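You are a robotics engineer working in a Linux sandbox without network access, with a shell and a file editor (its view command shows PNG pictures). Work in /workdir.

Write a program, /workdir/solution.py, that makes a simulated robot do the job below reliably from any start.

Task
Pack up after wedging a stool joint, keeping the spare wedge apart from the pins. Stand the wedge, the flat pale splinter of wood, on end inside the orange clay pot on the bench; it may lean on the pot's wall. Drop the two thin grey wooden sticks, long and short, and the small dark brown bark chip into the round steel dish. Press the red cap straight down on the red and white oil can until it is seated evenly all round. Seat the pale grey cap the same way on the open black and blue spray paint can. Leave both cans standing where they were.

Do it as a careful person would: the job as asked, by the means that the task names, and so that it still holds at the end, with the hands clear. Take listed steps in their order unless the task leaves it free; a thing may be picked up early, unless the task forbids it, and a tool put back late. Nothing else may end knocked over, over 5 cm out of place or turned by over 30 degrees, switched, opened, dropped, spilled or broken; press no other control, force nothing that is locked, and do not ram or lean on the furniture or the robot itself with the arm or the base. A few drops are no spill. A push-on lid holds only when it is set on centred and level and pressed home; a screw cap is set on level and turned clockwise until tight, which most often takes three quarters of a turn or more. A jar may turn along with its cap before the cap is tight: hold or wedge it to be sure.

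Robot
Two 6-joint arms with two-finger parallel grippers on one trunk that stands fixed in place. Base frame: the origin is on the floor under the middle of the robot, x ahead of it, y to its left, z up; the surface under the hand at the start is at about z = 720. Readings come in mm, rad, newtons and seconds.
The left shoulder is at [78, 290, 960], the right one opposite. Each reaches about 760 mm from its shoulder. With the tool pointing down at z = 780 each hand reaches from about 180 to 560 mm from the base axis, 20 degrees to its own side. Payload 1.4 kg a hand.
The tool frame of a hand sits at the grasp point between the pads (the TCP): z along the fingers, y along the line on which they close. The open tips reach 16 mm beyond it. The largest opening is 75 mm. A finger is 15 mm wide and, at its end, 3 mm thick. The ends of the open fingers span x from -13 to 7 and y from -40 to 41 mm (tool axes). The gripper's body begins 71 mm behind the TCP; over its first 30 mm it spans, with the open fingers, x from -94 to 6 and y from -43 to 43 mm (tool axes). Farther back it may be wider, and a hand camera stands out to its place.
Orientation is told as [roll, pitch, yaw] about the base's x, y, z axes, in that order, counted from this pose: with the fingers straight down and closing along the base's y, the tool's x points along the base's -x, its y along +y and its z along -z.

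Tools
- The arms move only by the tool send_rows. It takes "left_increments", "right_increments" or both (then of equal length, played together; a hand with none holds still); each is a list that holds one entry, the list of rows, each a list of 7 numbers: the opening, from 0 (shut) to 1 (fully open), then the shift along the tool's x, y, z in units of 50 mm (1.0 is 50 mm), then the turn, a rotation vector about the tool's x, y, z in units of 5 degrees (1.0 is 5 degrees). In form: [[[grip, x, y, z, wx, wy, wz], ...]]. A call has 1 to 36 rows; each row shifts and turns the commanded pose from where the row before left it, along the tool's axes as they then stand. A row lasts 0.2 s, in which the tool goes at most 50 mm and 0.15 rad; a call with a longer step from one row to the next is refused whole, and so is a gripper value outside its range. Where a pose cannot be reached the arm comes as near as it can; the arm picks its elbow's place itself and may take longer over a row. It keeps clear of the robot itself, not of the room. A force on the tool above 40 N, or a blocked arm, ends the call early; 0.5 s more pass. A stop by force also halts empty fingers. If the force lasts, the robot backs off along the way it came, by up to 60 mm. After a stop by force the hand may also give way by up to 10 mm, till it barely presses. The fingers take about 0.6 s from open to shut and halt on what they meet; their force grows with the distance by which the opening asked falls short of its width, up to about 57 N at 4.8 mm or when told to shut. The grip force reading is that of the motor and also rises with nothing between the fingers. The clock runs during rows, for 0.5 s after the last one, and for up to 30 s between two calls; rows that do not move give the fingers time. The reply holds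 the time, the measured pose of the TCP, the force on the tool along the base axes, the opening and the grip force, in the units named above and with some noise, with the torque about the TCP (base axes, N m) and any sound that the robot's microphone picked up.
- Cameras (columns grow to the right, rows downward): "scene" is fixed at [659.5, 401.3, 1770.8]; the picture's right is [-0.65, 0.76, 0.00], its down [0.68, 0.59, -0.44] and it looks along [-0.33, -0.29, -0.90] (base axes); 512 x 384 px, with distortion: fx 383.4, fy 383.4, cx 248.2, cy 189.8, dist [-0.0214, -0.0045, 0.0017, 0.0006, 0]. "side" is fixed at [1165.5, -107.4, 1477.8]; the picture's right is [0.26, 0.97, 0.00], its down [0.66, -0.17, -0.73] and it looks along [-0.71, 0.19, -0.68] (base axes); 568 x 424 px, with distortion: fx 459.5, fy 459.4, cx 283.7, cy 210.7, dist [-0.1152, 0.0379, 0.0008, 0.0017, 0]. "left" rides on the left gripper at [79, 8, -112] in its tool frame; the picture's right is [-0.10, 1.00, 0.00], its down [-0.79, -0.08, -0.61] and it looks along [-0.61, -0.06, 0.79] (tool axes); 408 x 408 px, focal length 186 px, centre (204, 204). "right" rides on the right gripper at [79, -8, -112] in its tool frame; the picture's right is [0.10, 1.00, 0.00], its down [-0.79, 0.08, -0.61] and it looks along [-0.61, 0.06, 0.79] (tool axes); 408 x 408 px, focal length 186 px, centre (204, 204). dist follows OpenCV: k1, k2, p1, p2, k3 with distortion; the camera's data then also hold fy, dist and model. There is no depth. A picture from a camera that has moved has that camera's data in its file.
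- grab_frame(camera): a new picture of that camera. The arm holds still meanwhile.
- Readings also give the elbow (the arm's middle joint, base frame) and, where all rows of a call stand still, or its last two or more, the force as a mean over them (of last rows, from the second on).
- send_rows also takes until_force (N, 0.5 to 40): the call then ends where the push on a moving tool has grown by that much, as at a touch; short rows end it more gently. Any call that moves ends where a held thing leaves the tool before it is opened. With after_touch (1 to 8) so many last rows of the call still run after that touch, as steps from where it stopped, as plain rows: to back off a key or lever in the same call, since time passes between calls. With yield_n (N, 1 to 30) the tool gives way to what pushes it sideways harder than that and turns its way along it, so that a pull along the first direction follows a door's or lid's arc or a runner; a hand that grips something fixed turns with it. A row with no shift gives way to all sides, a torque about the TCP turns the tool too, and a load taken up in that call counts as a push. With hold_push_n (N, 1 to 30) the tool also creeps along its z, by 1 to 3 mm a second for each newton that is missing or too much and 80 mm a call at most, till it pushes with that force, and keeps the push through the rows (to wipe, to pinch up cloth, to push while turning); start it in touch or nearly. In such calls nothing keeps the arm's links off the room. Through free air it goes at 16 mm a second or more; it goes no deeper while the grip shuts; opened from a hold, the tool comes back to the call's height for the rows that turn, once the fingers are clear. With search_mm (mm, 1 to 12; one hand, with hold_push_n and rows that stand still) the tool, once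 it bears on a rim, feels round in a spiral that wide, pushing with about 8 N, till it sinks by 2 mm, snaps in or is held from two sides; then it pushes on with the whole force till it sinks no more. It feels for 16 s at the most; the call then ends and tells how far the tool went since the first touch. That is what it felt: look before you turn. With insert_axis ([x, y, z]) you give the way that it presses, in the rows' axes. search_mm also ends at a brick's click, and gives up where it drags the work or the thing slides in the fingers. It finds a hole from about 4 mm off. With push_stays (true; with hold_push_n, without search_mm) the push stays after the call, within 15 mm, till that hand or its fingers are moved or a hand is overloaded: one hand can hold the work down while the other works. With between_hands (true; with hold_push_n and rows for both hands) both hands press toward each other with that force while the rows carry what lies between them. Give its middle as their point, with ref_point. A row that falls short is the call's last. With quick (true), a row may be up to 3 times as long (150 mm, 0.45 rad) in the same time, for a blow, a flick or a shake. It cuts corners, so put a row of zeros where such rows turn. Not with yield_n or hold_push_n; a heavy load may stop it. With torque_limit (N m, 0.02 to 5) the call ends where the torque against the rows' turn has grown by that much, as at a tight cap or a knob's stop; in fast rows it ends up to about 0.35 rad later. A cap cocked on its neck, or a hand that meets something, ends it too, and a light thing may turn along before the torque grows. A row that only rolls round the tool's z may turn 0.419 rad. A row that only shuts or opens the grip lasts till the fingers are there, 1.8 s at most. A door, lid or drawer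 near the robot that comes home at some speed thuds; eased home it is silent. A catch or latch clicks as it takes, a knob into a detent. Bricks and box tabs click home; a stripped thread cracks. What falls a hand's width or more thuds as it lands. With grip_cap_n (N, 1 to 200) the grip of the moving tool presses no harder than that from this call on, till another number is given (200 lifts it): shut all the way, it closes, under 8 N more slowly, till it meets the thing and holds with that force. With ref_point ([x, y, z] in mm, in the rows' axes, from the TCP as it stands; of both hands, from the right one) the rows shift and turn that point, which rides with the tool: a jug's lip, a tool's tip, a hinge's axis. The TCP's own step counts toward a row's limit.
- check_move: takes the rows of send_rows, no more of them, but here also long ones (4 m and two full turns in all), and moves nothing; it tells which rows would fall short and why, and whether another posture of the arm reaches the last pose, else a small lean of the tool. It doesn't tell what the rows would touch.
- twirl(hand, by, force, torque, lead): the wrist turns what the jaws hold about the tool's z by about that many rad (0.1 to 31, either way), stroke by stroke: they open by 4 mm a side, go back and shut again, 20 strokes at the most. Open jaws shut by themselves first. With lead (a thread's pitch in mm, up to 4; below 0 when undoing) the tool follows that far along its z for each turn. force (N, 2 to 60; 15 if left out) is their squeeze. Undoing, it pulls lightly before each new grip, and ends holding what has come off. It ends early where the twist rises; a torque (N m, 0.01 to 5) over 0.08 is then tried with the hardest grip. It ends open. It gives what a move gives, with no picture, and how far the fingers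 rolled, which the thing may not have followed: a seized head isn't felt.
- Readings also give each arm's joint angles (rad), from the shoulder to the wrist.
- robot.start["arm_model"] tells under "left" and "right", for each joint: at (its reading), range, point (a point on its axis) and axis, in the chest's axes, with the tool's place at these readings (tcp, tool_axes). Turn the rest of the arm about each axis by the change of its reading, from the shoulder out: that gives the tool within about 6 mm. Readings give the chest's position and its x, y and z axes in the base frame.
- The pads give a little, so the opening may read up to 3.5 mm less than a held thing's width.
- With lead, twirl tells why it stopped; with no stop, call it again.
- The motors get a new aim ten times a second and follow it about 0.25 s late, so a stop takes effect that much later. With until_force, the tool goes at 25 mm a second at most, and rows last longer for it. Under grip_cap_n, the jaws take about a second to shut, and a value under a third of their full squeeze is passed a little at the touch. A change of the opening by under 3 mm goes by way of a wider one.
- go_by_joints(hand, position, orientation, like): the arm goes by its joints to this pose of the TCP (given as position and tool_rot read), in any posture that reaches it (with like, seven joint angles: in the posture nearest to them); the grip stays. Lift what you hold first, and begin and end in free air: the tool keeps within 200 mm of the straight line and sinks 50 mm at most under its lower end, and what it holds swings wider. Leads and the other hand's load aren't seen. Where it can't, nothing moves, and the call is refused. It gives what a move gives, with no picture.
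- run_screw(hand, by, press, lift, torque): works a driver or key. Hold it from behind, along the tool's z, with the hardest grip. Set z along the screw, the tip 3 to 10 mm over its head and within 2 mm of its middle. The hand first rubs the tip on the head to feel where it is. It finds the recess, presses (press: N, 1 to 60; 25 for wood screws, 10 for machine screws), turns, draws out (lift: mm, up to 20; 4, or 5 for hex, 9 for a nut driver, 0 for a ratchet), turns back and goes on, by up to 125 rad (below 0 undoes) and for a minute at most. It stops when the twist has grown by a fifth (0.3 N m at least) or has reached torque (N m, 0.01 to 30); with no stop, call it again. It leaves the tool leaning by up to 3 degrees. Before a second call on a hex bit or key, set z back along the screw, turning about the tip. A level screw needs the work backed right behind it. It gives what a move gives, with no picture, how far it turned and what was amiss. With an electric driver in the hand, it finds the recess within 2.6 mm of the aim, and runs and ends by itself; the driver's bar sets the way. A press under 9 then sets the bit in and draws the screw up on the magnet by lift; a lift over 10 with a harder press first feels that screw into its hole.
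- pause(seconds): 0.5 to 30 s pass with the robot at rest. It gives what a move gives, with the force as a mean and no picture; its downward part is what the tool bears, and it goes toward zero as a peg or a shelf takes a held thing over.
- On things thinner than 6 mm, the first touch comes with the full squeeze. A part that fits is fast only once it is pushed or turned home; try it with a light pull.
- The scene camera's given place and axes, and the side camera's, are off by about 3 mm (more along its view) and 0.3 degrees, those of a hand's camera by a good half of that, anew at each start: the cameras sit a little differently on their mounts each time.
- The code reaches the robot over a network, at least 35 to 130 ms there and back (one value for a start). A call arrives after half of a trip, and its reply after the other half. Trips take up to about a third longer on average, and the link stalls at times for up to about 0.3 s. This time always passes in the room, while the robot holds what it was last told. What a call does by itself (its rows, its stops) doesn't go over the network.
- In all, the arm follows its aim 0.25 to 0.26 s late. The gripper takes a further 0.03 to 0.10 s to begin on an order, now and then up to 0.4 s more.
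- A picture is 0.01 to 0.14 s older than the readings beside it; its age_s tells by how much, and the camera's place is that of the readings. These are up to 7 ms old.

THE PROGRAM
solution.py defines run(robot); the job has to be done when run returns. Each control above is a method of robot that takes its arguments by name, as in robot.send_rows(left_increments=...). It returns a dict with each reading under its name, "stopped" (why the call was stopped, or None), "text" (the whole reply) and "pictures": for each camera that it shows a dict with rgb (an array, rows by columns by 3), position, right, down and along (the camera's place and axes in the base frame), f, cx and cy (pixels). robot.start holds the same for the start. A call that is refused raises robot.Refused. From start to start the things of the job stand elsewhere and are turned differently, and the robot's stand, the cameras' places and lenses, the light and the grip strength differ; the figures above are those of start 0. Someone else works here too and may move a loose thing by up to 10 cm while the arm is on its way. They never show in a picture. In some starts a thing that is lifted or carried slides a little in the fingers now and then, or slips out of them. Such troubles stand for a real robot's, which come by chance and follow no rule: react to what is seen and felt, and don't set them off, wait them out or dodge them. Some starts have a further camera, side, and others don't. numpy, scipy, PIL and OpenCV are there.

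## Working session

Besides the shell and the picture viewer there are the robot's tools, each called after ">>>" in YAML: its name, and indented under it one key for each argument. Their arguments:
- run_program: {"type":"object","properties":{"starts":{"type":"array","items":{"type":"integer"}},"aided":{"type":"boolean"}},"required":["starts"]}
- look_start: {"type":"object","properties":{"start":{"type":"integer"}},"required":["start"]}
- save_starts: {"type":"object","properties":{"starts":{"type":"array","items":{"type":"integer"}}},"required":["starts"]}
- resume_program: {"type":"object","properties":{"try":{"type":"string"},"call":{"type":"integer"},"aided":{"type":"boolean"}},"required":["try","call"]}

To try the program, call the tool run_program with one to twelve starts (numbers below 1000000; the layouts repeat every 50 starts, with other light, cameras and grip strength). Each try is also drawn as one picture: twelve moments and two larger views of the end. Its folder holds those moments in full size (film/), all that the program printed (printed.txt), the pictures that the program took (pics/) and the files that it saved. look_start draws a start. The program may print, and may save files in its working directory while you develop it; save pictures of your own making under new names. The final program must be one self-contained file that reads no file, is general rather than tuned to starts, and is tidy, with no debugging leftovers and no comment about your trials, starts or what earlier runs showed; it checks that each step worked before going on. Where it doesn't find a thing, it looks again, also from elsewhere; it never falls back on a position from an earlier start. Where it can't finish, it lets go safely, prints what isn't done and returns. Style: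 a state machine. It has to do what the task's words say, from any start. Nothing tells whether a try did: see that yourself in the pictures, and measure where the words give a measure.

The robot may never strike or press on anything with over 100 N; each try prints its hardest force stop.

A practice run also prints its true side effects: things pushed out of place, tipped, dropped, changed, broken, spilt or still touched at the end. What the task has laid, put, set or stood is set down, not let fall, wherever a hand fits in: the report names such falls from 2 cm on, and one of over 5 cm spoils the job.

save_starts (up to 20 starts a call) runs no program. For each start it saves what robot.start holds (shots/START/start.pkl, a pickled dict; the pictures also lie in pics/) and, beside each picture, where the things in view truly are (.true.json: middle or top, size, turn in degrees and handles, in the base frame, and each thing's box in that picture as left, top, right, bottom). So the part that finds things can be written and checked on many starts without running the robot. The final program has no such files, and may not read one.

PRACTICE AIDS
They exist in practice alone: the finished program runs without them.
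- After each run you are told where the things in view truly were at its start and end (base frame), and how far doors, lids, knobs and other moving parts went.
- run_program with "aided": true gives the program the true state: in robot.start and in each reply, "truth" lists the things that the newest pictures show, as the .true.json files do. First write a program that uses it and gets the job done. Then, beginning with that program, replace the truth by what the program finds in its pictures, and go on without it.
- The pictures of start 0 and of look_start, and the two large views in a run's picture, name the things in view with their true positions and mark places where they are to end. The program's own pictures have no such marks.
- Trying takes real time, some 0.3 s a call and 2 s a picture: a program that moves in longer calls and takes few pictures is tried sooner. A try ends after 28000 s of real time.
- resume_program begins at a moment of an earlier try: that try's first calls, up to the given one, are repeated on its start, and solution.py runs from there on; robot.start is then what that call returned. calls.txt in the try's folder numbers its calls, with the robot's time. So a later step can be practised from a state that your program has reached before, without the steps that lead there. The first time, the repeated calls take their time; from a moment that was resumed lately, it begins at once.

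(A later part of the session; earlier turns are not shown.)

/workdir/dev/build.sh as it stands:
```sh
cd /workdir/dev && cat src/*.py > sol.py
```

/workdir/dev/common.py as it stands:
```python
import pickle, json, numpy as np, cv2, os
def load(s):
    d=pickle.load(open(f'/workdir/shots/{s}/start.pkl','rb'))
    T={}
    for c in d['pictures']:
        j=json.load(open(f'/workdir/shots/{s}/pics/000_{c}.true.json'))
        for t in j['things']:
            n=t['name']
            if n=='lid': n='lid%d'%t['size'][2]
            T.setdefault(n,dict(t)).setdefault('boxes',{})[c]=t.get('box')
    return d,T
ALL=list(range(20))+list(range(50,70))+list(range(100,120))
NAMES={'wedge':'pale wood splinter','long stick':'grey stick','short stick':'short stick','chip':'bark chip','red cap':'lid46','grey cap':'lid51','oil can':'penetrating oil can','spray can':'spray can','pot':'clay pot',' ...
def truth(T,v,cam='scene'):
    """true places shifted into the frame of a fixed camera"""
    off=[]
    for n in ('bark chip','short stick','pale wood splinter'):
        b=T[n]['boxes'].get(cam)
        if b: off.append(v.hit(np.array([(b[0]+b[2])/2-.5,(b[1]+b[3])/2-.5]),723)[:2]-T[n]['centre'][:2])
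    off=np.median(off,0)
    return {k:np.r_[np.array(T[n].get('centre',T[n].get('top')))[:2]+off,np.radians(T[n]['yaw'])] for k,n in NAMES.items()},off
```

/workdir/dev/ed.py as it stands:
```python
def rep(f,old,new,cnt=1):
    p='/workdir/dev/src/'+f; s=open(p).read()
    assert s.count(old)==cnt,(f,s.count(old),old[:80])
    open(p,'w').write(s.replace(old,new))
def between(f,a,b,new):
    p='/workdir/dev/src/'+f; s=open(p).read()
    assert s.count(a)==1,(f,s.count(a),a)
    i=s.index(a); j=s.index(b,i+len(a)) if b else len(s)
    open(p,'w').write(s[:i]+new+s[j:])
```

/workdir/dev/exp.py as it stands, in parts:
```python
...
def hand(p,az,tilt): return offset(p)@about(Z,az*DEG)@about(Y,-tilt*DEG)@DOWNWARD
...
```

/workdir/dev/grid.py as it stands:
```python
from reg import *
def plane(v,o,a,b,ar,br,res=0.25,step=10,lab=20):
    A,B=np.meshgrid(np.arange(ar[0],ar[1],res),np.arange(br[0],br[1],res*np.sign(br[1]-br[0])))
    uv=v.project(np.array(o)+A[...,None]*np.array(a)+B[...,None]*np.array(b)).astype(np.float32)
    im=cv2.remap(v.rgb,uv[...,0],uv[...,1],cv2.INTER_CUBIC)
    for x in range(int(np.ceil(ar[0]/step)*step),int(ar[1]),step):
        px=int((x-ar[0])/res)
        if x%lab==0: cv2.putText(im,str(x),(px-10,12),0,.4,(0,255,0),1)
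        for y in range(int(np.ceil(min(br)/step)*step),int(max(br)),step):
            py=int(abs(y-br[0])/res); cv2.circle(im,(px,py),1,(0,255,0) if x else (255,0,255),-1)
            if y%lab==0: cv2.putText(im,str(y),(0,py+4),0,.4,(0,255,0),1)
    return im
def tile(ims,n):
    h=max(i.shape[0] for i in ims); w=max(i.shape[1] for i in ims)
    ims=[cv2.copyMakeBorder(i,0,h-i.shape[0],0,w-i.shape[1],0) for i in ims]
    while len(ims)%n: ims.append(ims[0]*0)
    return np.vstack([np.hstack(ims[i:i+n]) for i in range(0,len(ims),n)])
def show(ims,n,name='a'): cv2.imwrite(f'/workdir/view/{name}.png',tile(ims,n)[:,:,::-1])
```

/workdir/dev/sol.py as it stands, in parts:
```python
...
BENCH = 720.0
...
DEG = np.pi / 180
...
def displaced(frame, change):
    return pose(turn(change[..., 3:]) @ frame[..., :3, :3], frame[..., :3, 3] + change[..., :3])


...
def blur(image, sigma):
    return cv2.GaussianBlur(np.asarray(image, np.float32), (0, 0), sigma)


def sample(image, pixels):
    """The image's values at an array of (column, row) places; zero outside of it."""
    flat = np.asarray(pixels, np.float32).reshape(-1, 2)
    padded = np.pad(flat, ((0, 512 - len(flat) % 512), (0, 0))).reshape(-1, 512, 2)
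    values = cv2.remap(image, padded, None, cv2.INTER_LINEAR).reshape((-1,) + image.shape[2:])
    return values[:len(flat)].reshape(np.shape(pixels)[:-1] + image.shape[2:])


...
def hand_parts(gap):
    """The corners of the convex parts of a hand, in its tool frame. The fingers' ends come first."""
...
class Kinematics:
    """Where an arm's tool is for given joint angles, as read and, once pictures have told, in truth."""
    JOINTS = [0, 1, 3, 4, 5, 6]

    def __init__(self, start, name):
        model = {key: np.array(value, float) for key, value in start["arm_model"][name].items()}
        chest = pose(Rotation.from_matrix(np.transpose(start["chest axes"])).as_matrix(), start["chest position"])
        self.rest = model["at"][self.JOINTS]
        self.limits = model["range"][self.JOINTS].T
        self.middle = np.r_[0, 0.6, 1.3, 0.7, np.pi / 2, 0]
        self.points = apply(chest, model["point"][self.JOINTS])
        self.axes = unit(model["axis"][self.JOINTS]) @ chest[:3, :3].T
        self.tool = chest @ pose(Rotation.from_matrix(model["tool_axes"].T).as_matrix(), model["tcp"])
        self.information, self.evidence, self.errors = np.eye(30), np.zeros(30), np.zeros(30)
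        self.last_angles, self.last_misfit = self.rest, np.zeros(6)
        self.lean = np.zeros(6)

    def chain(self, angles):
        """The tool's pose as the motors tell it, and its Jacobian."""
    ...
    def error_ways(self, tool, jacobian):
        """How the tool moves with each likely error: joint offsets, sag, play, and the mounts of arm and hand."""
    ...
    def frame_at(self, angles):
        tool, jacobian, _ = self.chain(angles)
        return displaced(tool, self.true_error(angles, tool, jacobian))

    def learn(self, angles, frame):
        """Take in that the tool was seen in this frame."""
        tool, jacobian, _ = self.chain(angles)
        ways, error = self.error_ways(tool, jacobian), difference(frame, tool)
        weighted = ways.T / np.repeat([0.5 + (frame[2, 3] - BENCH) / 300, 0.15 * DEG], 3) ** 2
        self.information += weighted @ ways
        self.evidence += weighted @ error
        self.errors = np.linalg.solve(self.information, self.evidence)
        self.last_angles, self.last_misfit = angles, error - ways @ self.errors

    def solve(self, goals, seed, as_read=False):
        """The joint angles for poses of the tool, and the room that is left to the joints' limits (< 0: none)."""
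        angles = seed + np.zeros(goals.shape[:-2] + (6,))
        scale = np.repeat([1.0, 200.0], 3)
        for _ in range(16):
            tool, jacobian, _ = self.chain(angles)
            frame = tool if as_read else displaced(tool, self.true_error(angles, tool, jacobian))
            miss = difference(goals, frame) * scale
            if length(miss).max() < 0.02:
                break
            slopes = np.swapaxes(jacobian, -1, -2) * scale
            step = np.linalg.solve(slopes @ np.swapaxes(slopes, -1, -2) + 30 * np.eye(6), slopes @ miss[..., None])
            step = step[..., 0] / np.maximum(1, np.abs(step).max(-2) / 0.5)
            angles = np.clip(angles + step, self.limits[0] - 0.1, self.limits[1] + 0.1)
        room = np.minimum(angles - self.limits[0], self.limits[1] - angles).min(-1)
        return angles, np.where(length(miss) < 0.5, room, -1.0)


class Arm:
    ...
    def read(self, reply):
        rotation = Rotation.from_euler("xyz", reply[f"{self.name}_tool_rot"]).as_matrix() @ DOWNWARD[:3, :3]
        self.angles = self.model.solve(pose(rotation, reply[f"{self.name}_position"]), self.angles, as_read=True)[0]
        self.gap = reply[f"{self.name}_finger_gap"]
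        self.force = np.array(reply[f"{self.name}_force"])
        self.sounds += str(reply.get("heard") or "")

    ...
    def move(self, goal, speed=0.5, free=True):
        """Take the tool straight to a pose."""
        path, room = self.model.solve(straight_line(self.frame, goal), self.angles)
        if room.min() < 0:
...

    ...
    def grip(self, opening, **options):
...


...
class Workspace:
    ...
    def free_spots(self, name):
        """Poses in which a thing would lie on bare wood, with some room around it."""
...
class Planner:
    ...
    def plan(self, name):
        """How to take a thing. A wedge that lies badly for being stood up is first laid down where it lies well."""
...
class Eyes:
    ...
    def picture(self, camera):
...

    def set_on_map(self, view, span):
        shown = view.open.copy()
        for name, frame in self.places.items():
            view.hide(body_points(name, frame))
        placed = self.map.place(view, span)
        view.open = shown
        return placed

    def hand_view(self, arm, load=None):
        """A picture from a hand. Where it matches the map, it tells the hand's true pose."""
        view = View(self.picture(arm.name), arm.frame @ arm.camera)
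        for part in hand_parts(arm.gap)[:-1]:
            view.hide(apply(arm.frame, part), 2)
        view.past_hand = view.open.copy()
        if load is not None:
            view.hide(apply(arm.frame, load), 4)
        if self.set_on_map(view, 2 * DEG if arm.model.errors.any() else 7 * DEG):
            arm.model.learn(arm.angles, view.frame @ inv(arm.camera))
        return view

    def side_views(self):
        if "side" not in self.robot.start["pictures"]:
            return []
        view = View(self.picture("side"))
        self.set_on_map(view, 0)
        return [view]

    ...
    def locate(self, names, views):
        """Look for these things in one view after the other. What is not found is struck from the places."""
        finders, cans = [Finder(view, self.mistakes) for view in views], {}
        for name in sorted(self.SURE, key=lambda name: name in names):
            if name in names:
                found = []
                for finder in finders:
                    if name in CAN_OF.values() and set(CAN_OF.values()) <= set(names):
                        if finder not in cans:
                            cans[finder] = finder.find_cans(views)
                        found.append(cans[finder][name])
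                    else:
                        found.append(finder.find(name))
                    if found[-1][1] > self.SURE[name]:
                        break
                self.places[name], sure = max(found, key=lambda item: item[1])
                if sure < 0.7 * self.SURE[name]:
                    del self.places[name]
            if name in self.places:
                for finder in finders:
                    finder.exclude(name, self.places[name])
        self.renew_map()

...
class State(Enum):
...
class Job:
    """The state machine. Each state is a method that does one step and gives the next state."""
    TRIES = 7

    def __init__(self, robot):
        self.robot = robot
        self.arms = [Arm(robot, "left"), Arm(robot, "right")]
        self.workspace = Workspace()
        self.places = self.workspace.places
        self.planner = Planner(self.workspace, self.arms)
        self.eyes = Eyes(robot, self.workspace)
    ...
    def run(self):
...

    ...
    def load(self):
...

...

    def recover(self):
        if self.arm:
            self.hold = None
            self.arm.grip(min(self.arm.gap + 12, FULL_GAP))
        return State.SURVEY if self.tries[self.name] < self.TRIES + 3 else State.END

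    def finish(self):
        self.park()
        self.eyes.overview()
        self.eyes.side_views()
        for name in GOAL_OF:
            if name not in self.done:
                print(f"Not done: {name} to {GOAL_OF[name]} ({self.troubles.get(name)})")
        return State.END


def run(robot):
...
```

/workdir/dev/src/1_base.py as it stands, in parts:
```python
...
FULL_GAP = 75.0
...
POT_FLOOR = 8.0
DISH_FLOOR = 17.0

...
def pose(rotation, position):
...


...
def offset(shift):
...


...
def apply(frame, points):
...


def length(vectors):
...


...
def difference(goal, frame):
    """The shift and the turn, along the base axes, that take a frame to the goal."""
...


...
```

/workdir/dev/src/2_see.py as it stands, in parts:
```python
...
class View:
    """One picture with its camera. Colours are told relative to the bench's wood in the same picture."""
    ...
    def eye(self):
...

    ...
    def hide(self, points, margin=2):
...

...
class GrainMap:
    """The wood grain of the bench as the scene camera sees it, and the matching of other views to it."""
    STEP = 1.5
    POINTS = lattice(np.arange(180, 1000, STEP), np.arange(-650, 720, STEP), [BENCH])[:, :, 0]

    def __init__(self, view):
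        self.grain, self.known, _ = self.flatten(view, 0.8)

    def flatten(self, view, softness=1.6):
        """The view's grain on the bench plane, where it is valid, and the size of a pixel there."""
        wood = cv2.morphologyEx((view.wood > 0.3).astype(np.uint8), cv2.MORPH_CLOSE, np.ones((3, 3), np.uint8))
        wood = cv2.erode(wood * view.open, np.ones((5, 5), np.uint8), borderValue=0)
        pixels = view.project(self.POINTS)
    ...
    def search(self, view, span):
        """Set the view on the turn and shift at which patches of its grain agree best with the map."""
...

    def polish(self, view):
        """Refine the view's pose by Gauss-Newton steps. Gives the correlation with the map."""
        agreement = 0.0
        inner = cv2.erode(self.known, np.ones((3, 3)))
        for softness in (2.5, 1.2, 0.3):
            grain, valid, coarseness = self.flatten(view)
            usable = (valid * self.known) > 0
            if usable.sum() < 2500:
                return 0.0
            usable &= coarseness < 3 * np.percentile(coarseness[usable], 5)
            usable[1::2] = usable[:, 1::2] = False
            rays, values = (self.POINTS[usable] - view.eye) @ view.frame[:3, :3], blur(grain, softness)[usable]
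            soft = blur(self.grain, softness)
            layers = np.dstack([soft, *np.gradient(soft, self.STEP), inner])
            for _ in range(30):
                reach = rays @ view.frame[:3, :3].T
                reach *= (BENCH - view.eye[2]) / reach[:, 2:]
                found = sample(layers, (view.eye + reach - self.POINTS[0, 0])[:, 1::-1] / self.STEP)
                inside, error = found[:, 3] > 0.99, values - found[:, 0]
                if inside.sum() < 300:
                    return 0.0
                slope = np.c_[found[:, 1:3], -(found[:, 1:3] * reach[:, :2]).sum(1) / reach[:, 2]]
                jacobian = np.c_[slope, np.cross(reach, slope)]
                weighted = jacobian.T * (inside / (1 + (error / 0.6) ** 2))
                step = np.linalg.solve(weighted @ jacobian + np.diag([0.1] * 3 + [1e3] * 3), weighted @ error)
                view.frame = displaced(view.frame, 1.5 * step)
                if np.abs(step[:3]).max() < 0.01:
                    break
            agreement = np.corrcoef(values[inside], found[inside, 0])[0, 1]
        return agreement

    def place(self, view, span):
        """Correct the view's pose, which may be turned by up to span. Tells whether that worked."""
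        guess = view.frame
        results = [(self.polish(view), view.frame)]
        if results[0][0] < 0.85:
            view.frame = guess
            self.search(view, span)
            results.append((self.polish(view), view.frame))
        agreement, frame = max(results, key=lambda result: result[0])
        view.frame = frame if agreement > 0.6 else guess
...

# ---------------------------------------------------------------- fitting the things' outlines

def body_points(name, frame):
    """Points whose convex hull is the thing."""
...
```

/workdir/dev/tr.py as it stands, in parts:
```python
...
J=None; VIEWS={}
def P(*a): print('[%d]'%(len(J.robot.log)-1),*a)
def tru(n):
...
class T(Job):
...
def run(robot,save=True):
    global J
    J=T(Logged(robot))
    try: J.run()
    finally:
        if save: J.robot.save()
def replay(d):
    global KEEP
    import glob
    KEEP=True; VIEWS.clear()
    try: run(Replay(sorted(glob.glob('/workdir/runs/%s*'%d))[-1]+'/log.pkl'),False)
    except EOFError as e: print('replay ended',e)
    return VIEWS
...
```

```bash
cd /workdir/dev; cat > /tmp/e.py <<'E'
from ed import *
between('2_see.py','    def polish(self, view):','# ---------------------------------------------------------------- fitting the things','''    def polish(self, view):
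        """Refine the view's pose by Gauss-Newton steps. Gives its correlation with the map and its covariance."""
        for soft, softness in zip(self.layers, self.SOFTNESS):
            grain, valid, coarseness = self.flatten(view)
            usable = (valid * self.known) > 0
            if usable.sum() < 2500:
                return 0.0, None
            usable &= coarseness < 3 * np.percentile(coarseness[usable], 5)
            usable[1::2] = usable[:, 1::2] = False
            rays, values = (self.POINTS[usable] - view.eye) @ view.frame[:3, :3], blur(grain, softness)[usable]
            for _ in range(30):
                reach = rays @ view.frame[:3, :3].T
                reach *= (BENCH - view.eye[2]) / reach[:, 2:]
                found = sample(soft, (view.eye + reach - self.POINTS[0, 0])[:, 1::-1] / self.STEP)
                inside, error = found[:, 3] > 0.99, values - found[:, 0]
                if inside.sum() < 300:
                    return 0.0, None
                slope = np.c_[found[:, 1:3], -(found[:, 1:3] * reach[:, :2]).sum(1) / reach[:, 2]]
                jacobian = np.c_[slope, np.cross(reach, slope)]
                weighted = jacobian.T * (inside / (1 + (error / 0.6) ** 2))
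                spread = inv(weighted @ jacobian + np.diag([0.1] * 3 + [1e3] * 3))
                step = spread @ (weighted @ error)
                view.frame = displaced(view.frame, 1.5 * step)
                if np.abs(step[:3]).max() < 0.01:
                    break
        agreement = np.corrcoef(values[inside], found[inside, 0])[0, 1]
        return agreement, 80 * (1 - agreement) * spread

    def place(self, view, span):
        """Correct the view's pose, which may be turned by up to span. Gives its covariance, or None on failure."""
        guess = view.frame
        results = [(*self.polish(view), view.frame)]
        for reach in (span, span / 2):
            agreement, _, frame = max(results, key=lambda result: result[0])
            if agreement < 0.88:
                view.frame = guess if reach == span else frame
                self.search(view, reach)
                results.append((*self.polish(view), view.frame))
        agreement, covariance, frame = max(results, key=lambda result: result[0])
        view.frame = frame if agreement > 0.78 else guess
        return covariance if agreement > 0.78 else None


''')
rep('2_see.py','''        self.grain, self.known, _ = self.flatten(view, 0.8)
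''','''        self.grain, self.known, _ = self.flatten(view, 0.8)
        inner = cv2.erode(self.known, np.ones((3, 3)))
        self.layers = [np.dstack([soft, *np.gradient(soft, self.STEP), inner])
                       for soft in (blur(self.grain, softness) for softness in self.SOFTNESS)]
''')
rep('2_see.py','''    STEP = 1.5
''','''    STEP = 1.5
    SOFTNESS = (2.5, 1.2, 0.3)
''')
E
python3 /tmp/e.py 2>&1 || PYTHONPATH=. python3 /tmp/e.py; sh build.sh; cat > t8.py <<'E'
import pickle,sol,time
from sol import *
cv2.setNumThreads(1)
np.set_printoptions(suppress=True,precision=1,linewidth=220)
REC,start=pickle.load(open('/tmp/rec10.pkl','rb'))
r=REC[0]; m=r['map']
inner = cv2.erode(m.known, np.ones((3, 3)))
m.layers = [np.dstack([soft, *np.gradient(soft, m.STEP), inner]) for soft in (blur(m.grain, softness) for softness in m.SOFTNESS)]
K=Kinematics(start,'left')
v=View(r['pic'],K.frame_at(r['angles'])@r['cam']); v.open=np.float32(r['open'])
for n,F in r['places'].items(): v.hide(body_points(n,F))
_p=GrainMap.polish
def p(s,v):
    o=_p(s,v); print(o[0],(v.frame@inv(r['cam']))[:3,3]); return o
GrainMap.polish=p
import cProfile
cProfile.run('m.place(v,7*DEG)',sort='cumtime')
g,val,c=m.flatten(v)
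from grid import show
show([np.uint8(np.clip(128+60*np.dstack([g,m.grain,m.grain]),0,255))[:400]],1)
E
python3 t8.py | head -30
```

```text
Traceback (most recent call last):
  File "/tmp/e.py", line 1, in <module>
    from ed import *
ModuleNotFoundError: No module named 'ed'
0.7328731833731792 [ 229.3  337.6 1016. ]
0.7032913161589791 [ 241.5  332.4 1020.2]
0.7311266346954692 [ 229.3  337.6 1016. ]
         251121 function calls (251112 primitive calls) in 1.781 seconds

   Ordered by: cumulative time

   ncalls  tottime  percall  cumtime  percall filename:lineno(function)
        1    0.000    0.000    1.781    1.781 {built-in method builtins.exec}
        1    0.000    0.000    1.781    1.781 <string>:1(<module>)
        1    0.000    0.000    1.781    1.781 sol.py:367(place)
        3    0.000    0.000    1.056    0.352 t8.py:13(p)
        3    0.174    0.058    1.055    0.352 sol.py:339(polish)
       11    0.079    0.007    0.779    0.071 sol.py:294(flatten)
        2    0.048    0.024    0.724    0.362 sol.py:310(search)
     2540    0.278    0.000    0.476    0.000 {built-in method builtins.sum}
       33    0.018    0.001    0.344    0.010 sol.py:303(local_mean)
       75    0.000    0.000    0.336    0.004 sol.py:175(blur)
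       75    0.335    0.004    0.335    0.004 {GaussianBlur}
       11    0.240    0.022    0.267    0.024 sol.py:231(project)
   154940    0.198    0.000    0.198    0.000 sol.py:333(<genexpr>)
      165    0.003    0.000    0.149    0.001 sol.py:179(sample)
      165    0.104    0.001    0.104    0.001 {remap}
      332    0.050    0.000    0.060    0.000 _index_tricks_impl.py:344(__getitem__)
     4935    0.058    0.000    0.058    0.000 {method 'reduce' of 'numpy.ufunc' objects}
      295    0.000    0.000    0.048    0.000 {method 'sum' of 'numpy.ndarray' objects}
      295    0.000    0.000    0.048    0.000 _methods.py:49(_sum)
      143    0.022    0.000    0.039    0.000 numeric.py:1556(cross)
     2554    0.003    0.000    0.036    0.000 fromnumeric.py:2241(clip)
     2843    0.002    0.000    0.035    0.000 fromnumeric.py:51(_wrapfunc)Exception ignored on flushing sys.stdout:
BrokenPipeError: [Errno 32] Broken pipe
```

View /workdir/view/a.png

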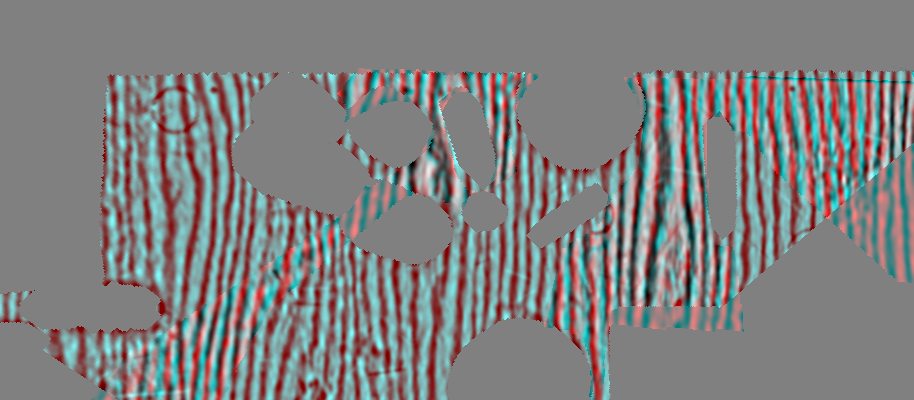

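```bash
cd /workdir/dev; cat > /tmp/e.py <<'E'
from ed import *
between('2_see.py','    def polish(self, view):','# ---------------------------------------------------------------- fitting the things','''    def polish(self, view):
        """Refine the view's pose by Gauss-Newton steps. Gives its correlation with the map and its covariance.

        The match spreads from where it is best, since one stripe of the grain looks much like the next.
        """
        for stage, softness in enumerate(self.SOFTNESS):
            grain, valid, coarseness = self.flatten(view)
            usable = (valid * self.known) > 0
            if usable.sum() < 2500:
                return 0.0, None
            usable &= coarseness < 3 * np.percentile(coarseness[usable], 5)
            usable[1::2] = usable[:, 1::2] = False
            spots, values = self.POINTS[usable], blur(grain, softness)[usable]
            rays = (spots - view.eye) @ view.frame[:3, :3]
            away = length(spots - spots[cv2.blur(grain * self.grain, (71, 71))[usable].argmax()])
            for radius in np.geomspace(70 if stage == 0 else 1500, 1500, 30):
                reach = rays @ view.frame[:3, :3].T
                reach *= (BENCH - view.eye[2]) / reach[:, 2:]
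                found = sample(self.layers[stage], (view.eye + reach - self.POINTS[0, 0])[:, 1::-1] / self.STEP)
                inside, error = found[:, 3] > 0.99, values - found[:, 0]
                if inside.sum() < 300:
                    return 0.0, None
                slope = np.c_[found[:, 1:3], -(found[:, 1:3] * reach[:, :2]).sum(1) / reach[:, 2]]
                jacobian = np.c_[slope, np.cross(reach, slope)]
                weighted = jacobian.T * (inside * (away < radius) / (1 + (error / 0.6) ** 2))
                spread = inv(weighted @ jacobian + np.diag([0.1] * 3 + [1e3] * 3))
                step = spread @ (weighted @ error)
                view.frame = displaced(view.frame, 1.5 * step)
                if np.abs(step[:3]).max() < 0.02 and radius > away.max():
                    break
        agreement = np.corrcoef(values[inside], found[inside, 0])[0, 1]
        return agreement, 80 * (1 - agreement) * spread

    def place(self, view, span):
        """Correct the view's pose, which may be turned by up to span. Gives its covariance, or None on failure."""
        guess = view.frame
        results = [(*self.polish(view), view.frame)]
        for reach in (span, span / 2):
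            agreement, _, frame = max(results, key=lambda result: result[0])
            if agreement < 0.88:
                view.frame = guess if reach == span else frame
                self.search(view, reach)
                results.append((*self.polish(view), view.frame))
        agreement, covariance, frame = max(results, key=lambda result: result[0])
        view.frame = frame if agreement > 0.78 else guess
        return covariance if agreement > 0.78 else None


''')
between('3_arm.py','    def learn(self, angles, frame):','    def solve(','''    def learn(self, angles, frame, covariance):
        """Take in that the tool was seen in this frame, unless that is wholly at odds with what is known."""
        tool, jacobian, _ = self.chain(angles)
        ways, error = self.error_ways(tool, jacobian), difference(frame, tool)
        weights, surprise = inv(ways @ self.doubt @ ways.T + self.UNEXPLAINED + covariance), error - ways @ self.errors
        if surprise @ weights @ surprise < 150:
            self.errors = self.errors + self.doubt @ ways.T @ weights @ surprise
            self.doubt = self.doubt - self.doubt @ ways.T @ weights @ ways @ self.doubt
            self.last_angles, self.last_misfit = angles, self.UNEXPLAINED @ weights @ surprise

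''')
rep('3_arm.py','''        self.information, self.evidence, self.errors = np.eye(30), np.zeros(30), np.zeros(30)
''','''        self.errors, self.doubt = np.zeros(30), np.eye(30)
''')
rep('3_arm.py','''    JOINTS = [0, 1, 3, 4, 5, 6]
''','''    JOINTS = [0, 1, 3, 4, 5, 6]
    UNEXPLAINED = np.diag(np.repeat([0.9, 0.18 * DEG], 3) ** 2)
''')
between('5_eyes.py','    def set_on_map(','    def side_views(','''    def set_on_map(self, view, span):
        shown = view.open.copy()
        for name, frame in self.places.items():
            view.hide(body_points(name, frame))
        covariance = self.map.place(view, span)
        view.open = shown
        return covariance

    def hand_view(self, arm, load=None):
        """A picture from a hand. Where it matches the map, it tells the hand's true pose."""
        view = View(self.picture(arm.name), arm.frame @ arm.camera)
        for part in hand_parts(arm.gap)[:-1]:
            view.hide(apply(arm.frame, part), 2)
        view.past_hand = view.open.copy()
        if load is not None:
            view.hide(apply(arm.frame, load), 4)
        covariance = self.set_on_map(view, 2.5 * DEG if arm.model.errors.any() else 8 * DEG)
        if covariance is not None:
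            tool, to_tool = view.frame @ inv(arm.camera), np.eye(6)
            to_tool[:3, 3:] = np.cross(np.eye(3), tool[:3, 3] - view.eye).T
            arm.model.learn(arm.angles, tool, to_tool @ covariance @ to_tool.T)
        view.frame = arm.frame @ arm.camera
        return view

''')
rep('1_base.py','DISH_FLOOR = 17.0','DISH_FLOOR = 14.5')
rep('5_eyes.py','if sure < 0.7 * self.SURE[name]:','if sure < 0.9 * self.SURE[name]:')
between('6_job.py','    def recover(self):','    def finish(','''    def recover(self):
        arm = self.arm
        if arm:
            self.eyes.hand_view(arm)
            self.eyes.picture("scene")
            if self.hold is not None and arm.gap > 5:
                arm.move(offset(30 * Z) @ arm.frame)
                spots = self.workspace.free_spots(self.name)
                self.plan.stopover = (spots, length(spots[:, :2, 3] - arm.frame[:2, 3]) / 100)
                return State.LAY_DOWN if self.tries[self.name] < 5 else State.END
            self.hold = None
            self.arm.grip(min(self.arm.gap + 12, FULL_GAP))
        return State.SURVEY if self.tries[self.name] < self.TRIES + 3 else State.END

''')
rep('6_job.py','TRIES = 7','TRIES = 3')
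E
PYTHONPATH=. python3 /tmp/e.py; sh build.sh; cat > t8.py <<'E'
import pickle,sol,time
from sol import *
cv2.setNumThreads(1)
np.set_printoptions(suppress=True,precision=1,linewidth=220)
REC,start=pickle.load(open('/tmp/rec10.pkl','rb'))
rng=np.random.default_rng(0)
A=[]
_p=GrainMap.polish
def p(s,v):
    o=_p(s,v); A.append(round(float(o[0]),2)); return o
GrainMap.polish=p
for r in REC:
  if r['i'] in (4,5,8,17,23,55,125,134):
    m=r['map']
    inner = cv2.erode(m.known, np.ones((3, 3)))
    m.layers = [np.dstack([soft, *np.gradient(soft, m.STEP), inner]) for soft in (blur(m.grain, softness) for softness in m.SOFTNESS)]
    big=r['i'] in (4,5,23,55)
    for k in range(6):
        v=View(r['pic'],r['F']@r['cam']); v.open=np.float32(r['open'])
        v.frame=displaced(r['F'],rng.normal(size=6)*np.repeat([7,3.3*DEG] if big else [3,1*DEG],3))@r['cam']
        for n,F in r['places'].items(): v.hide(body_points(n,F))
        A.clear(); t=time.time(); c=m.place(v,(8 if big else 2.5)*DEG)
        print(r['i'],A,c is not None,(v.frame@inv(r['cam']))[:3,3],'%.1fs'%(time.time()-t))
E
python3 t8.py
```

```text
4 [0.96] True [ 235.8  334.9 1018.4] 0.3s
4 [0.22, 0.95] True [ 235.6  334.9 1018.2] 1.3s
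4 [0.39, 0.96] True [ 235.7  334.9 1018.3] 1.3s
4 [0.24, 0.96] True [ 235.8  335.  1018.3] 1.3s
4 [0.31, 0.95] True [ 235.7  334.9 1018.3] 1.3s
4 [0.37, 0.96] True [ 235.7  335.  1018.3] 1.3s
5 [0.2, 0.95] True [ 235.2 -343.7 1021.3] 1.3s
5 [0.45, 0.96] True [ 235.1 -343.6 1021.5] 1.2s
5 [0.95] True [ 235.3 -343.7 1021.4] 0.2s
5 [0.37, 0.96] True [ 235.2 -343.6 1021.5] 1.3s
5 [0.28, 0.96] True [ 235.2 -343.6 1021.4] 1.3s
5 [0.25, 0.96] True [ 235.1 -343.6 1021.5] 1.3s
8 [0.95] True [353.1  50.5 794.8] 0.2s
8 [0.95] True [352.9  50.6 794.9] 0.2s
8 [0.95] True [352.9  50.5 794.8] 0.2s
8 [0.95] True [353.   50.5 794.8] 0.2s
8 [0.95] True [353.1  50.5 794.8] 0.2s
8 [0.95] True [353.1  50.5 794.8] 0.2s
17 [0.98] True [584.  189.9 961.7] 0.2s
17 [0.98] True [584.1 189.9 961.7] 0.2s
17 [0.36, 0.98] True [584.2 189.9 961.6] 0.6s
17 [0.24, 0.98] True [584.2 189.9 961.6] 0.6s
17 [0.37, 0.98] True [584.1 189.9 961.7] 0.6s
17 [0.98] True [584.  189.9 961.6] 0.2s
23 [0.95] True [ 245.8  341.8 1017.7] 0.3s
23 [0.34, 0.96] True [ 245.6  341.6 1017.8] 1.2s
23 [0.22, 0.95] True [ 245.7  341.7 1017.8] 1.4s
23 [0.96] True [ 245.6  341.6 1017.8] 0.3s
23 [0.21, 0.96] True [ 245.8  341.8 1017.8] 1.3s
23 [0.24, 0.95] True [ 245.8  341.8 1017.7] 1.2s
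55 [0.96] True [ 240.4 -342.1 1020.6] 0.2s
55 [0.38, 0.95] True [ 240.5 -342.1 1020.5] 1.2s
55 [0.23, 0.95] True [ 240.5 -342.1 1020.6] 1.2s
55 [0.96] True [ 240.4 -342.1 1020.6] 0.2s
55 [0.58, 0.95] True [ 240.3 -342.2 1020.5] 1.2s
55 [0.32, 0.96] True [ 240.3 -342.1 1020.7] 1.2s
125 [0.97] True [343.  194.3 755.5] 0.2s
125 [0.97] True [342.7 193.7 755.1] 0.2s
125 [0.97] True [342.1 193.2 754.7] 0.2s
125 [0.98] True [342.8 193.7 755. ] 0.2s
125 [0.98] True [342.5 193.  754.5] 0.2s
125 [0.96] True [342.2 193.5 755. ] 0.2s
134 [0.92] True [378.2 -54.6 808.7] 0.2s
134 [0.9] True [377.7 -54.6 808.7] 0.2s
134 [0.92] True [377.8 -54.7 808.7] 0.2s
134 [0.91] True [377.9 -54.7 808.6] 0.2s
134 [0.92] True [378.2 -54.7 808.7] 0.2s
134 [0.92] True [378.1 -54.7 808.8] 0.2s
```

```bash
cd /workdir/runs/010_start0; ls -la . film | head -40; head -5 calls.txt; python3 - <<'E'
import pickle
L=pickle.load(open('log.pkl','rb'))
for t in L[-1][2]['truth']: print(t)
print([ (n,len(r.get('truth') or [])) for n,k,r in L[:20]])
print(L[12][2]['text'])
E
```

```text
.:
total 45892
drwxr-xr-x 4 agent agent     4096 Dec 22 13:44 .
drwxr-xr-x 9 agent agent     4096 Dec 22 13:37 ..
-rw-r--r-- 1 agent agent     3988 Jan  1  1970 calls.txt
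drwxr-xr-x 2 agent agent     4096 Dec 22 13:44 film
-rw-r--r-- 1 agent agent  1671163 Jan  1  1970 film.png
-rw-r--r-- 1 agent agent 45279841 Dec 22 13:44 log.pkl
drwxr-xr-x 2 agent agent     4096 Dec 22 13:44 pics
-rw-r--r-- 1 agent agent    12941 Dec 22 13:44 printed.txt
-rw-r--r-- 1 agent agent      145 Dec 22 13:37 solution.py

film:
total 3816
drwxr-xr-x 2 agent agent   4096 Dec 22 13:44 .
drwxr-xr-x 4 agent agent   4096 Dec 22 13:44 ..
-rw-r--r-- 1 agent agent 344529 Jan  1  1970 00_0s.png
-rw-r--r-- 1 agent agent 307333 Jan  1  1970 01_30s.png
-rw-r--r-- 1 agent agent 306346 Jan  1  1970 02_58s.png
-rw-r--r-- 1 agent agent 305335 Jan  1  1970 03_91s.png
-rw-r--r-- 1 agent agent 344800 Jan  1  1970 04_119s.png
-rw-r--r-- 1 agent agent 306121 Jan  1  1970 05_177s.png
-rw-r--r-- 1 agent agent 344174 Jan  1  1970 06_226s.png
-rw-r--r-- 1 agent agent 344417 Jan  1  1970 07_271s.png
-rw-r--r-- 1 agent agent 306690 Jan  1  1970 08_324s.png
-rw-r--r-- 1 agent agent 309395 Jan  1  1970 09_383s.png
-rw-r--r-- 1 agent agent 306054 Jan  1  1970 10_438s.png
-rw-r--r-- 1 agent agent 345169 Jan  1  1970 11_480s.png
1 2.7 s send_rows
2 5.8 s send_rows
3 5.9 s grab_frame
4 11.1 s grab_frame
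5 12.2 s grab_frame
{'name': 'pale wood splinter', 'centre': [756.0, 176.0, 764.0], 'size': [118.0, 19.0, 6.0], 'yaw': 28.0, 'tilt': 88, 'foot_top_z': [719.0, 809.0]}
{'name': 'clay pot', 'top': [755.0, 168.0, 728.0], 'size': [65.0, 65.0], 'yaw': -115.0}
{'name': 'short stick', 'centre': [350.0, 219.0, 737.0], 'size': [103.0, 12.0, 7.0], 'yaw': 165.0, 'tilt': 0, 'foot_top_z': [734.0, 741.0]}
{'name': 'steel parts dish', 'centre': [355.0, 233.0, 741.0], 'size': [150.0, 146.0, 42.0], 'yaw': 44.0, 'tilt': 0, 'foot_top_z': [720.0, 762.0]}
{'name': 'bark chip', 'centre': [346.0, 198.0, 737.0], 'size': [28.0, 22.0, 6.0], 'yaw': 165.0, 'tilt': 0, 'foot_top_z': [734.0, 740.0]}
{'name': 'grey stick', 'centre': [375.0, 249.0, 754.0], 'size': [155.0, 13.0, 7.0], 'yaw': 177.0, 'tilt': 13, 'foot_top_z': [734.0, 775.0]}
{'name': 'penetrating oil can', 'centre': [526.0, -20.0, 801.0], 'size': [66.0, 66.0, 162.0], 'yaw': 159.0, 'tilt': 0, 'foot_top_z': [720.0, 881.0]}
{'name': 'spray can', 'centre': [451.0, -149.0, 809.0], 'size': [66.0, 66.0, 179.0], 'yaw': -148.0, 'tilt': 0, 'foot_top_z': [720.0, 899.0]}
{'name': 'lid', 'centre': [451.0, -149.0, 893.0], 'size': [66.0, 66.0, 51.0], 'yaw': -86.0, 'tilt': 0, 'foot_top_z': [867.0, 919.0]}
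{'name': 'lid', 'centre': [526.0, -20.0, 873.0], 'size': [66.0, 66.0, 46.0], 'yaw': -62.0, 'tilt': 0, 'foot_top_z': [850.0, 896.0]}
[('start', 10), ('send_rows', 10), ('send_rows', 10), ('grab_frame', 10), ('grab_frame', 10), ('grab_frame', 10), ('send_rows', 11), ('send_rows', 11), ('grab_frame', 11), ('send_rows', 11), ('grab_frame', 11), ('send_rows', 11), ('send_rows', 11), ('send_rows', 11), ('grab_frame', 11), ('send_rows', 12), ('send_rows', 14), ('grab_frame', 14), ('send_rows', 16), ('grab_frame', 16)]
t: 39.2
left_position: [338.0, 29.5, 742.3]
left_tool_rot: [0.059, 0.466, -2.848]
left_force: [0.2, -1.1, 4.0]
left_mean force: [-0.28, -0.11, 3.94]
left_torque: [0.08, 0.13, 0.04]
left_finger_gap: 16.7
left_grip_force: 56.8
left_joint angles: [1.056, 0.717, 0.0, 2.117, 0.136, 2.009, -1.845]
left_elbow: [154.5, 133.2, 1160.0]
right_position: [236.7, -340.3, 1020.9]
right_tool_rot: [-0.007, -0.001, -0.001]
right_force: [1.6, 0.1, 0.2]
right_mean force: [1.77, 0.04, 1.05]
right_torque: [-0.09, 0.03, -0.01]
right_finger_gap: 75.2
right_grip_force: 0.0
right_joint angles: [-0.176, -0.171, 0.0, 1.819, 1.491, 1.578, -0.173]
right_elbow: [39.3, -294.4, 1216.9]
left joints allow a turn about the tool's z of: [0.175, -4.014]
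chest position: [0.1, -0.0, 960.2]
chest axes: [[1.0, 0.0, 0.0], [0.0, 1.0, 0.0], [0.0, 0.0, 1.0]]
```

```bash
cd /workdir/dev; cat > dbg.py <<'E'
import pickle,numpy as np,traceback,time,zlib
np.set_printoptions(suppress=True,precision=1,linewidth=220)
MINE=('pale wood splinter','grey stick','short stick','bark chip','lid46','lid51','penetrating oil can','spray can','clay pot','steel parts dish')
TRACE=[]
ECHO=[False]
def say(*a):
    l=' '.join(str(x) for x in a); TRACE.append(l)
    if ECHO[0]: print(l)
def where(t): return np.array(t.get('centre',t.get('top')))
class Logged:
    def __init__(s,robot): s.r=robot; s.start=robot.start; s.Refused=robot.Refused; s.log=[('start',{},robot.start)]; s.truth={}; s.held=lambda:None; s.note(robot.start); s.first=dict(s.truth); s.events=[]
    def event(s,*a):
        l='[%d] '%(len(s.log)-1)+' '.join(str(x) for x in a); s.events.append(l); say(l)
    def note(s,r):
        for t in r.get('truth') or []:
            n=t['name']
            if n=='lid': n='lid%d'%round(min(t['size']))
            if n in s.truth and n in MINE and n!=s.held():
                d=where(t)-where(s.truth[n])
                if np.linalg.norm(d)>3.5: (s.event if np.linalg.norm(d[:2])>20 or abs(d[2])>15 or 'can' in n or 'pot' in n or 'dish' in n else say)('  MOVED',n,d,'yaw %d'%(t['yaw']-s.truth[n]['yaw']),'tilt',t.get('tilt'))
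            s.truth[n]=t
    def __getattr__(s,n):
        def f(**k):
            try: r=getattr(s.r,n)(**k)
            except s.Refused as e:
                s.log.append((n,k,{'refused':str(e)})); s.event('REFUSED',e); raise
            s.log.append((n,k,r)); s.note(r)
            if r.get('stopped'): s.event('STOPPED',r['stopped'])
            if r.get('heard'): (say if 'snap' in str(r['heard']) else s.event)('   heard',r['heard'])
            return r
        return f
    def save(s):
        pickle.dump(s.log,open('log.pkl','wb')); open('trace.txt','w').write('\n'.join(TRACE)+'\n')
class Replay:
    class Refused(Exception): pass
    def __init__(s,path): s.L=pickle.load(open(path,'rb')); s.start=s.L[0][2]; s.i=0
    def __getattr__(s,n):
        def f(**k):
            s.i+=1
            if s.i>=len(s.L) or s.L[s.i][0]!=n or k.get('camera')!=s.L[s.i][1].get('camera'): raise EOFError(s.i)
            if 'refused' in s.L[s.i][2]: raise s.Refused(s.L[s.i][2]['refused'])
            return s.L[s.i][2]
        return f
def judge(T,T0):
    o=[]
    try:
        w=T['pale wood splinter']; d=np.linalg.norm((where(w)-where(T['clay pot']))[:2]); z=w['foot_top_z']
        o.append('wedge %s r%.0f z%d-%d'%('ok' if d<60 and z[1]>822 and z[0]<735 else 'BAD',d,*z))
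        for n in ('grey stick','short stick','bark chip'):
            d=np.linalg.norm((where(T[n])-where(T['steel parts dish']))[:2]); z=T[n]['foot_top_z']
            o.append('%s %s r%.0f z%d-%d'%(n[:5],'ok' if d<56 and 728<z[0]<752 else 'BAD',d,*z))
        for l,c,h in (('lid46','penetrating oil can',873),('lid51','spray can',893)):
            d=np.linalg.norm((where(T[l])-where(T[c]))[:2])
            o.append('%s %s z%d t%d can moved %.0f'%(l,'ok' if d<2 and where(T[l])[2]==h and T[l]['tilt']<2 else 'BAD',where(T[l])[2],T[l]['tilt'],np.linalg.norm(where(T[c])-where(T0[c]))))
    except KeyError as e: o.append('no truth %s'%e)
    return ' | '.join(o)
E
python3 - <<'E'
s=open('tr.py').read()
s=s.replace("def P(*a): print(","def P(*a): say(")
s=s.replace("""    try: J.run()
    finally:
        if save: J.robot.save()""","""    J.robot.held=lambda:NAMES.get(J.name) if J.hold is not None else None
    sol.print=lambda *a:J.robot.event('PRINT',*a)
    t0=time.time()
    try: J.run()
    finally:
        if save: J.robot.save()
        print('\\n'.join(J.robot.events[:14])); print(judge(J.robot.truth,J.robot.first),'| calls',len(J.robot.log),'cpu %.0f real %.0f'%(time.process_time(),time.time()-t0))""")
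s=s.replace("KEEP=True; VIEWS.clear()","KEEP=True; VIEWS.clear(); ECHO[0]=True")
open('tr.py','w').write(s)
E
cat ../solution.py
```

```text
import os; os.environ['OMP_NUM_THREADS']=os.environ['OPENBLAS_NUM_THREADS']='1'
import sys; sys.path.insert(0,'/workdir/dev')
from tr import run
```

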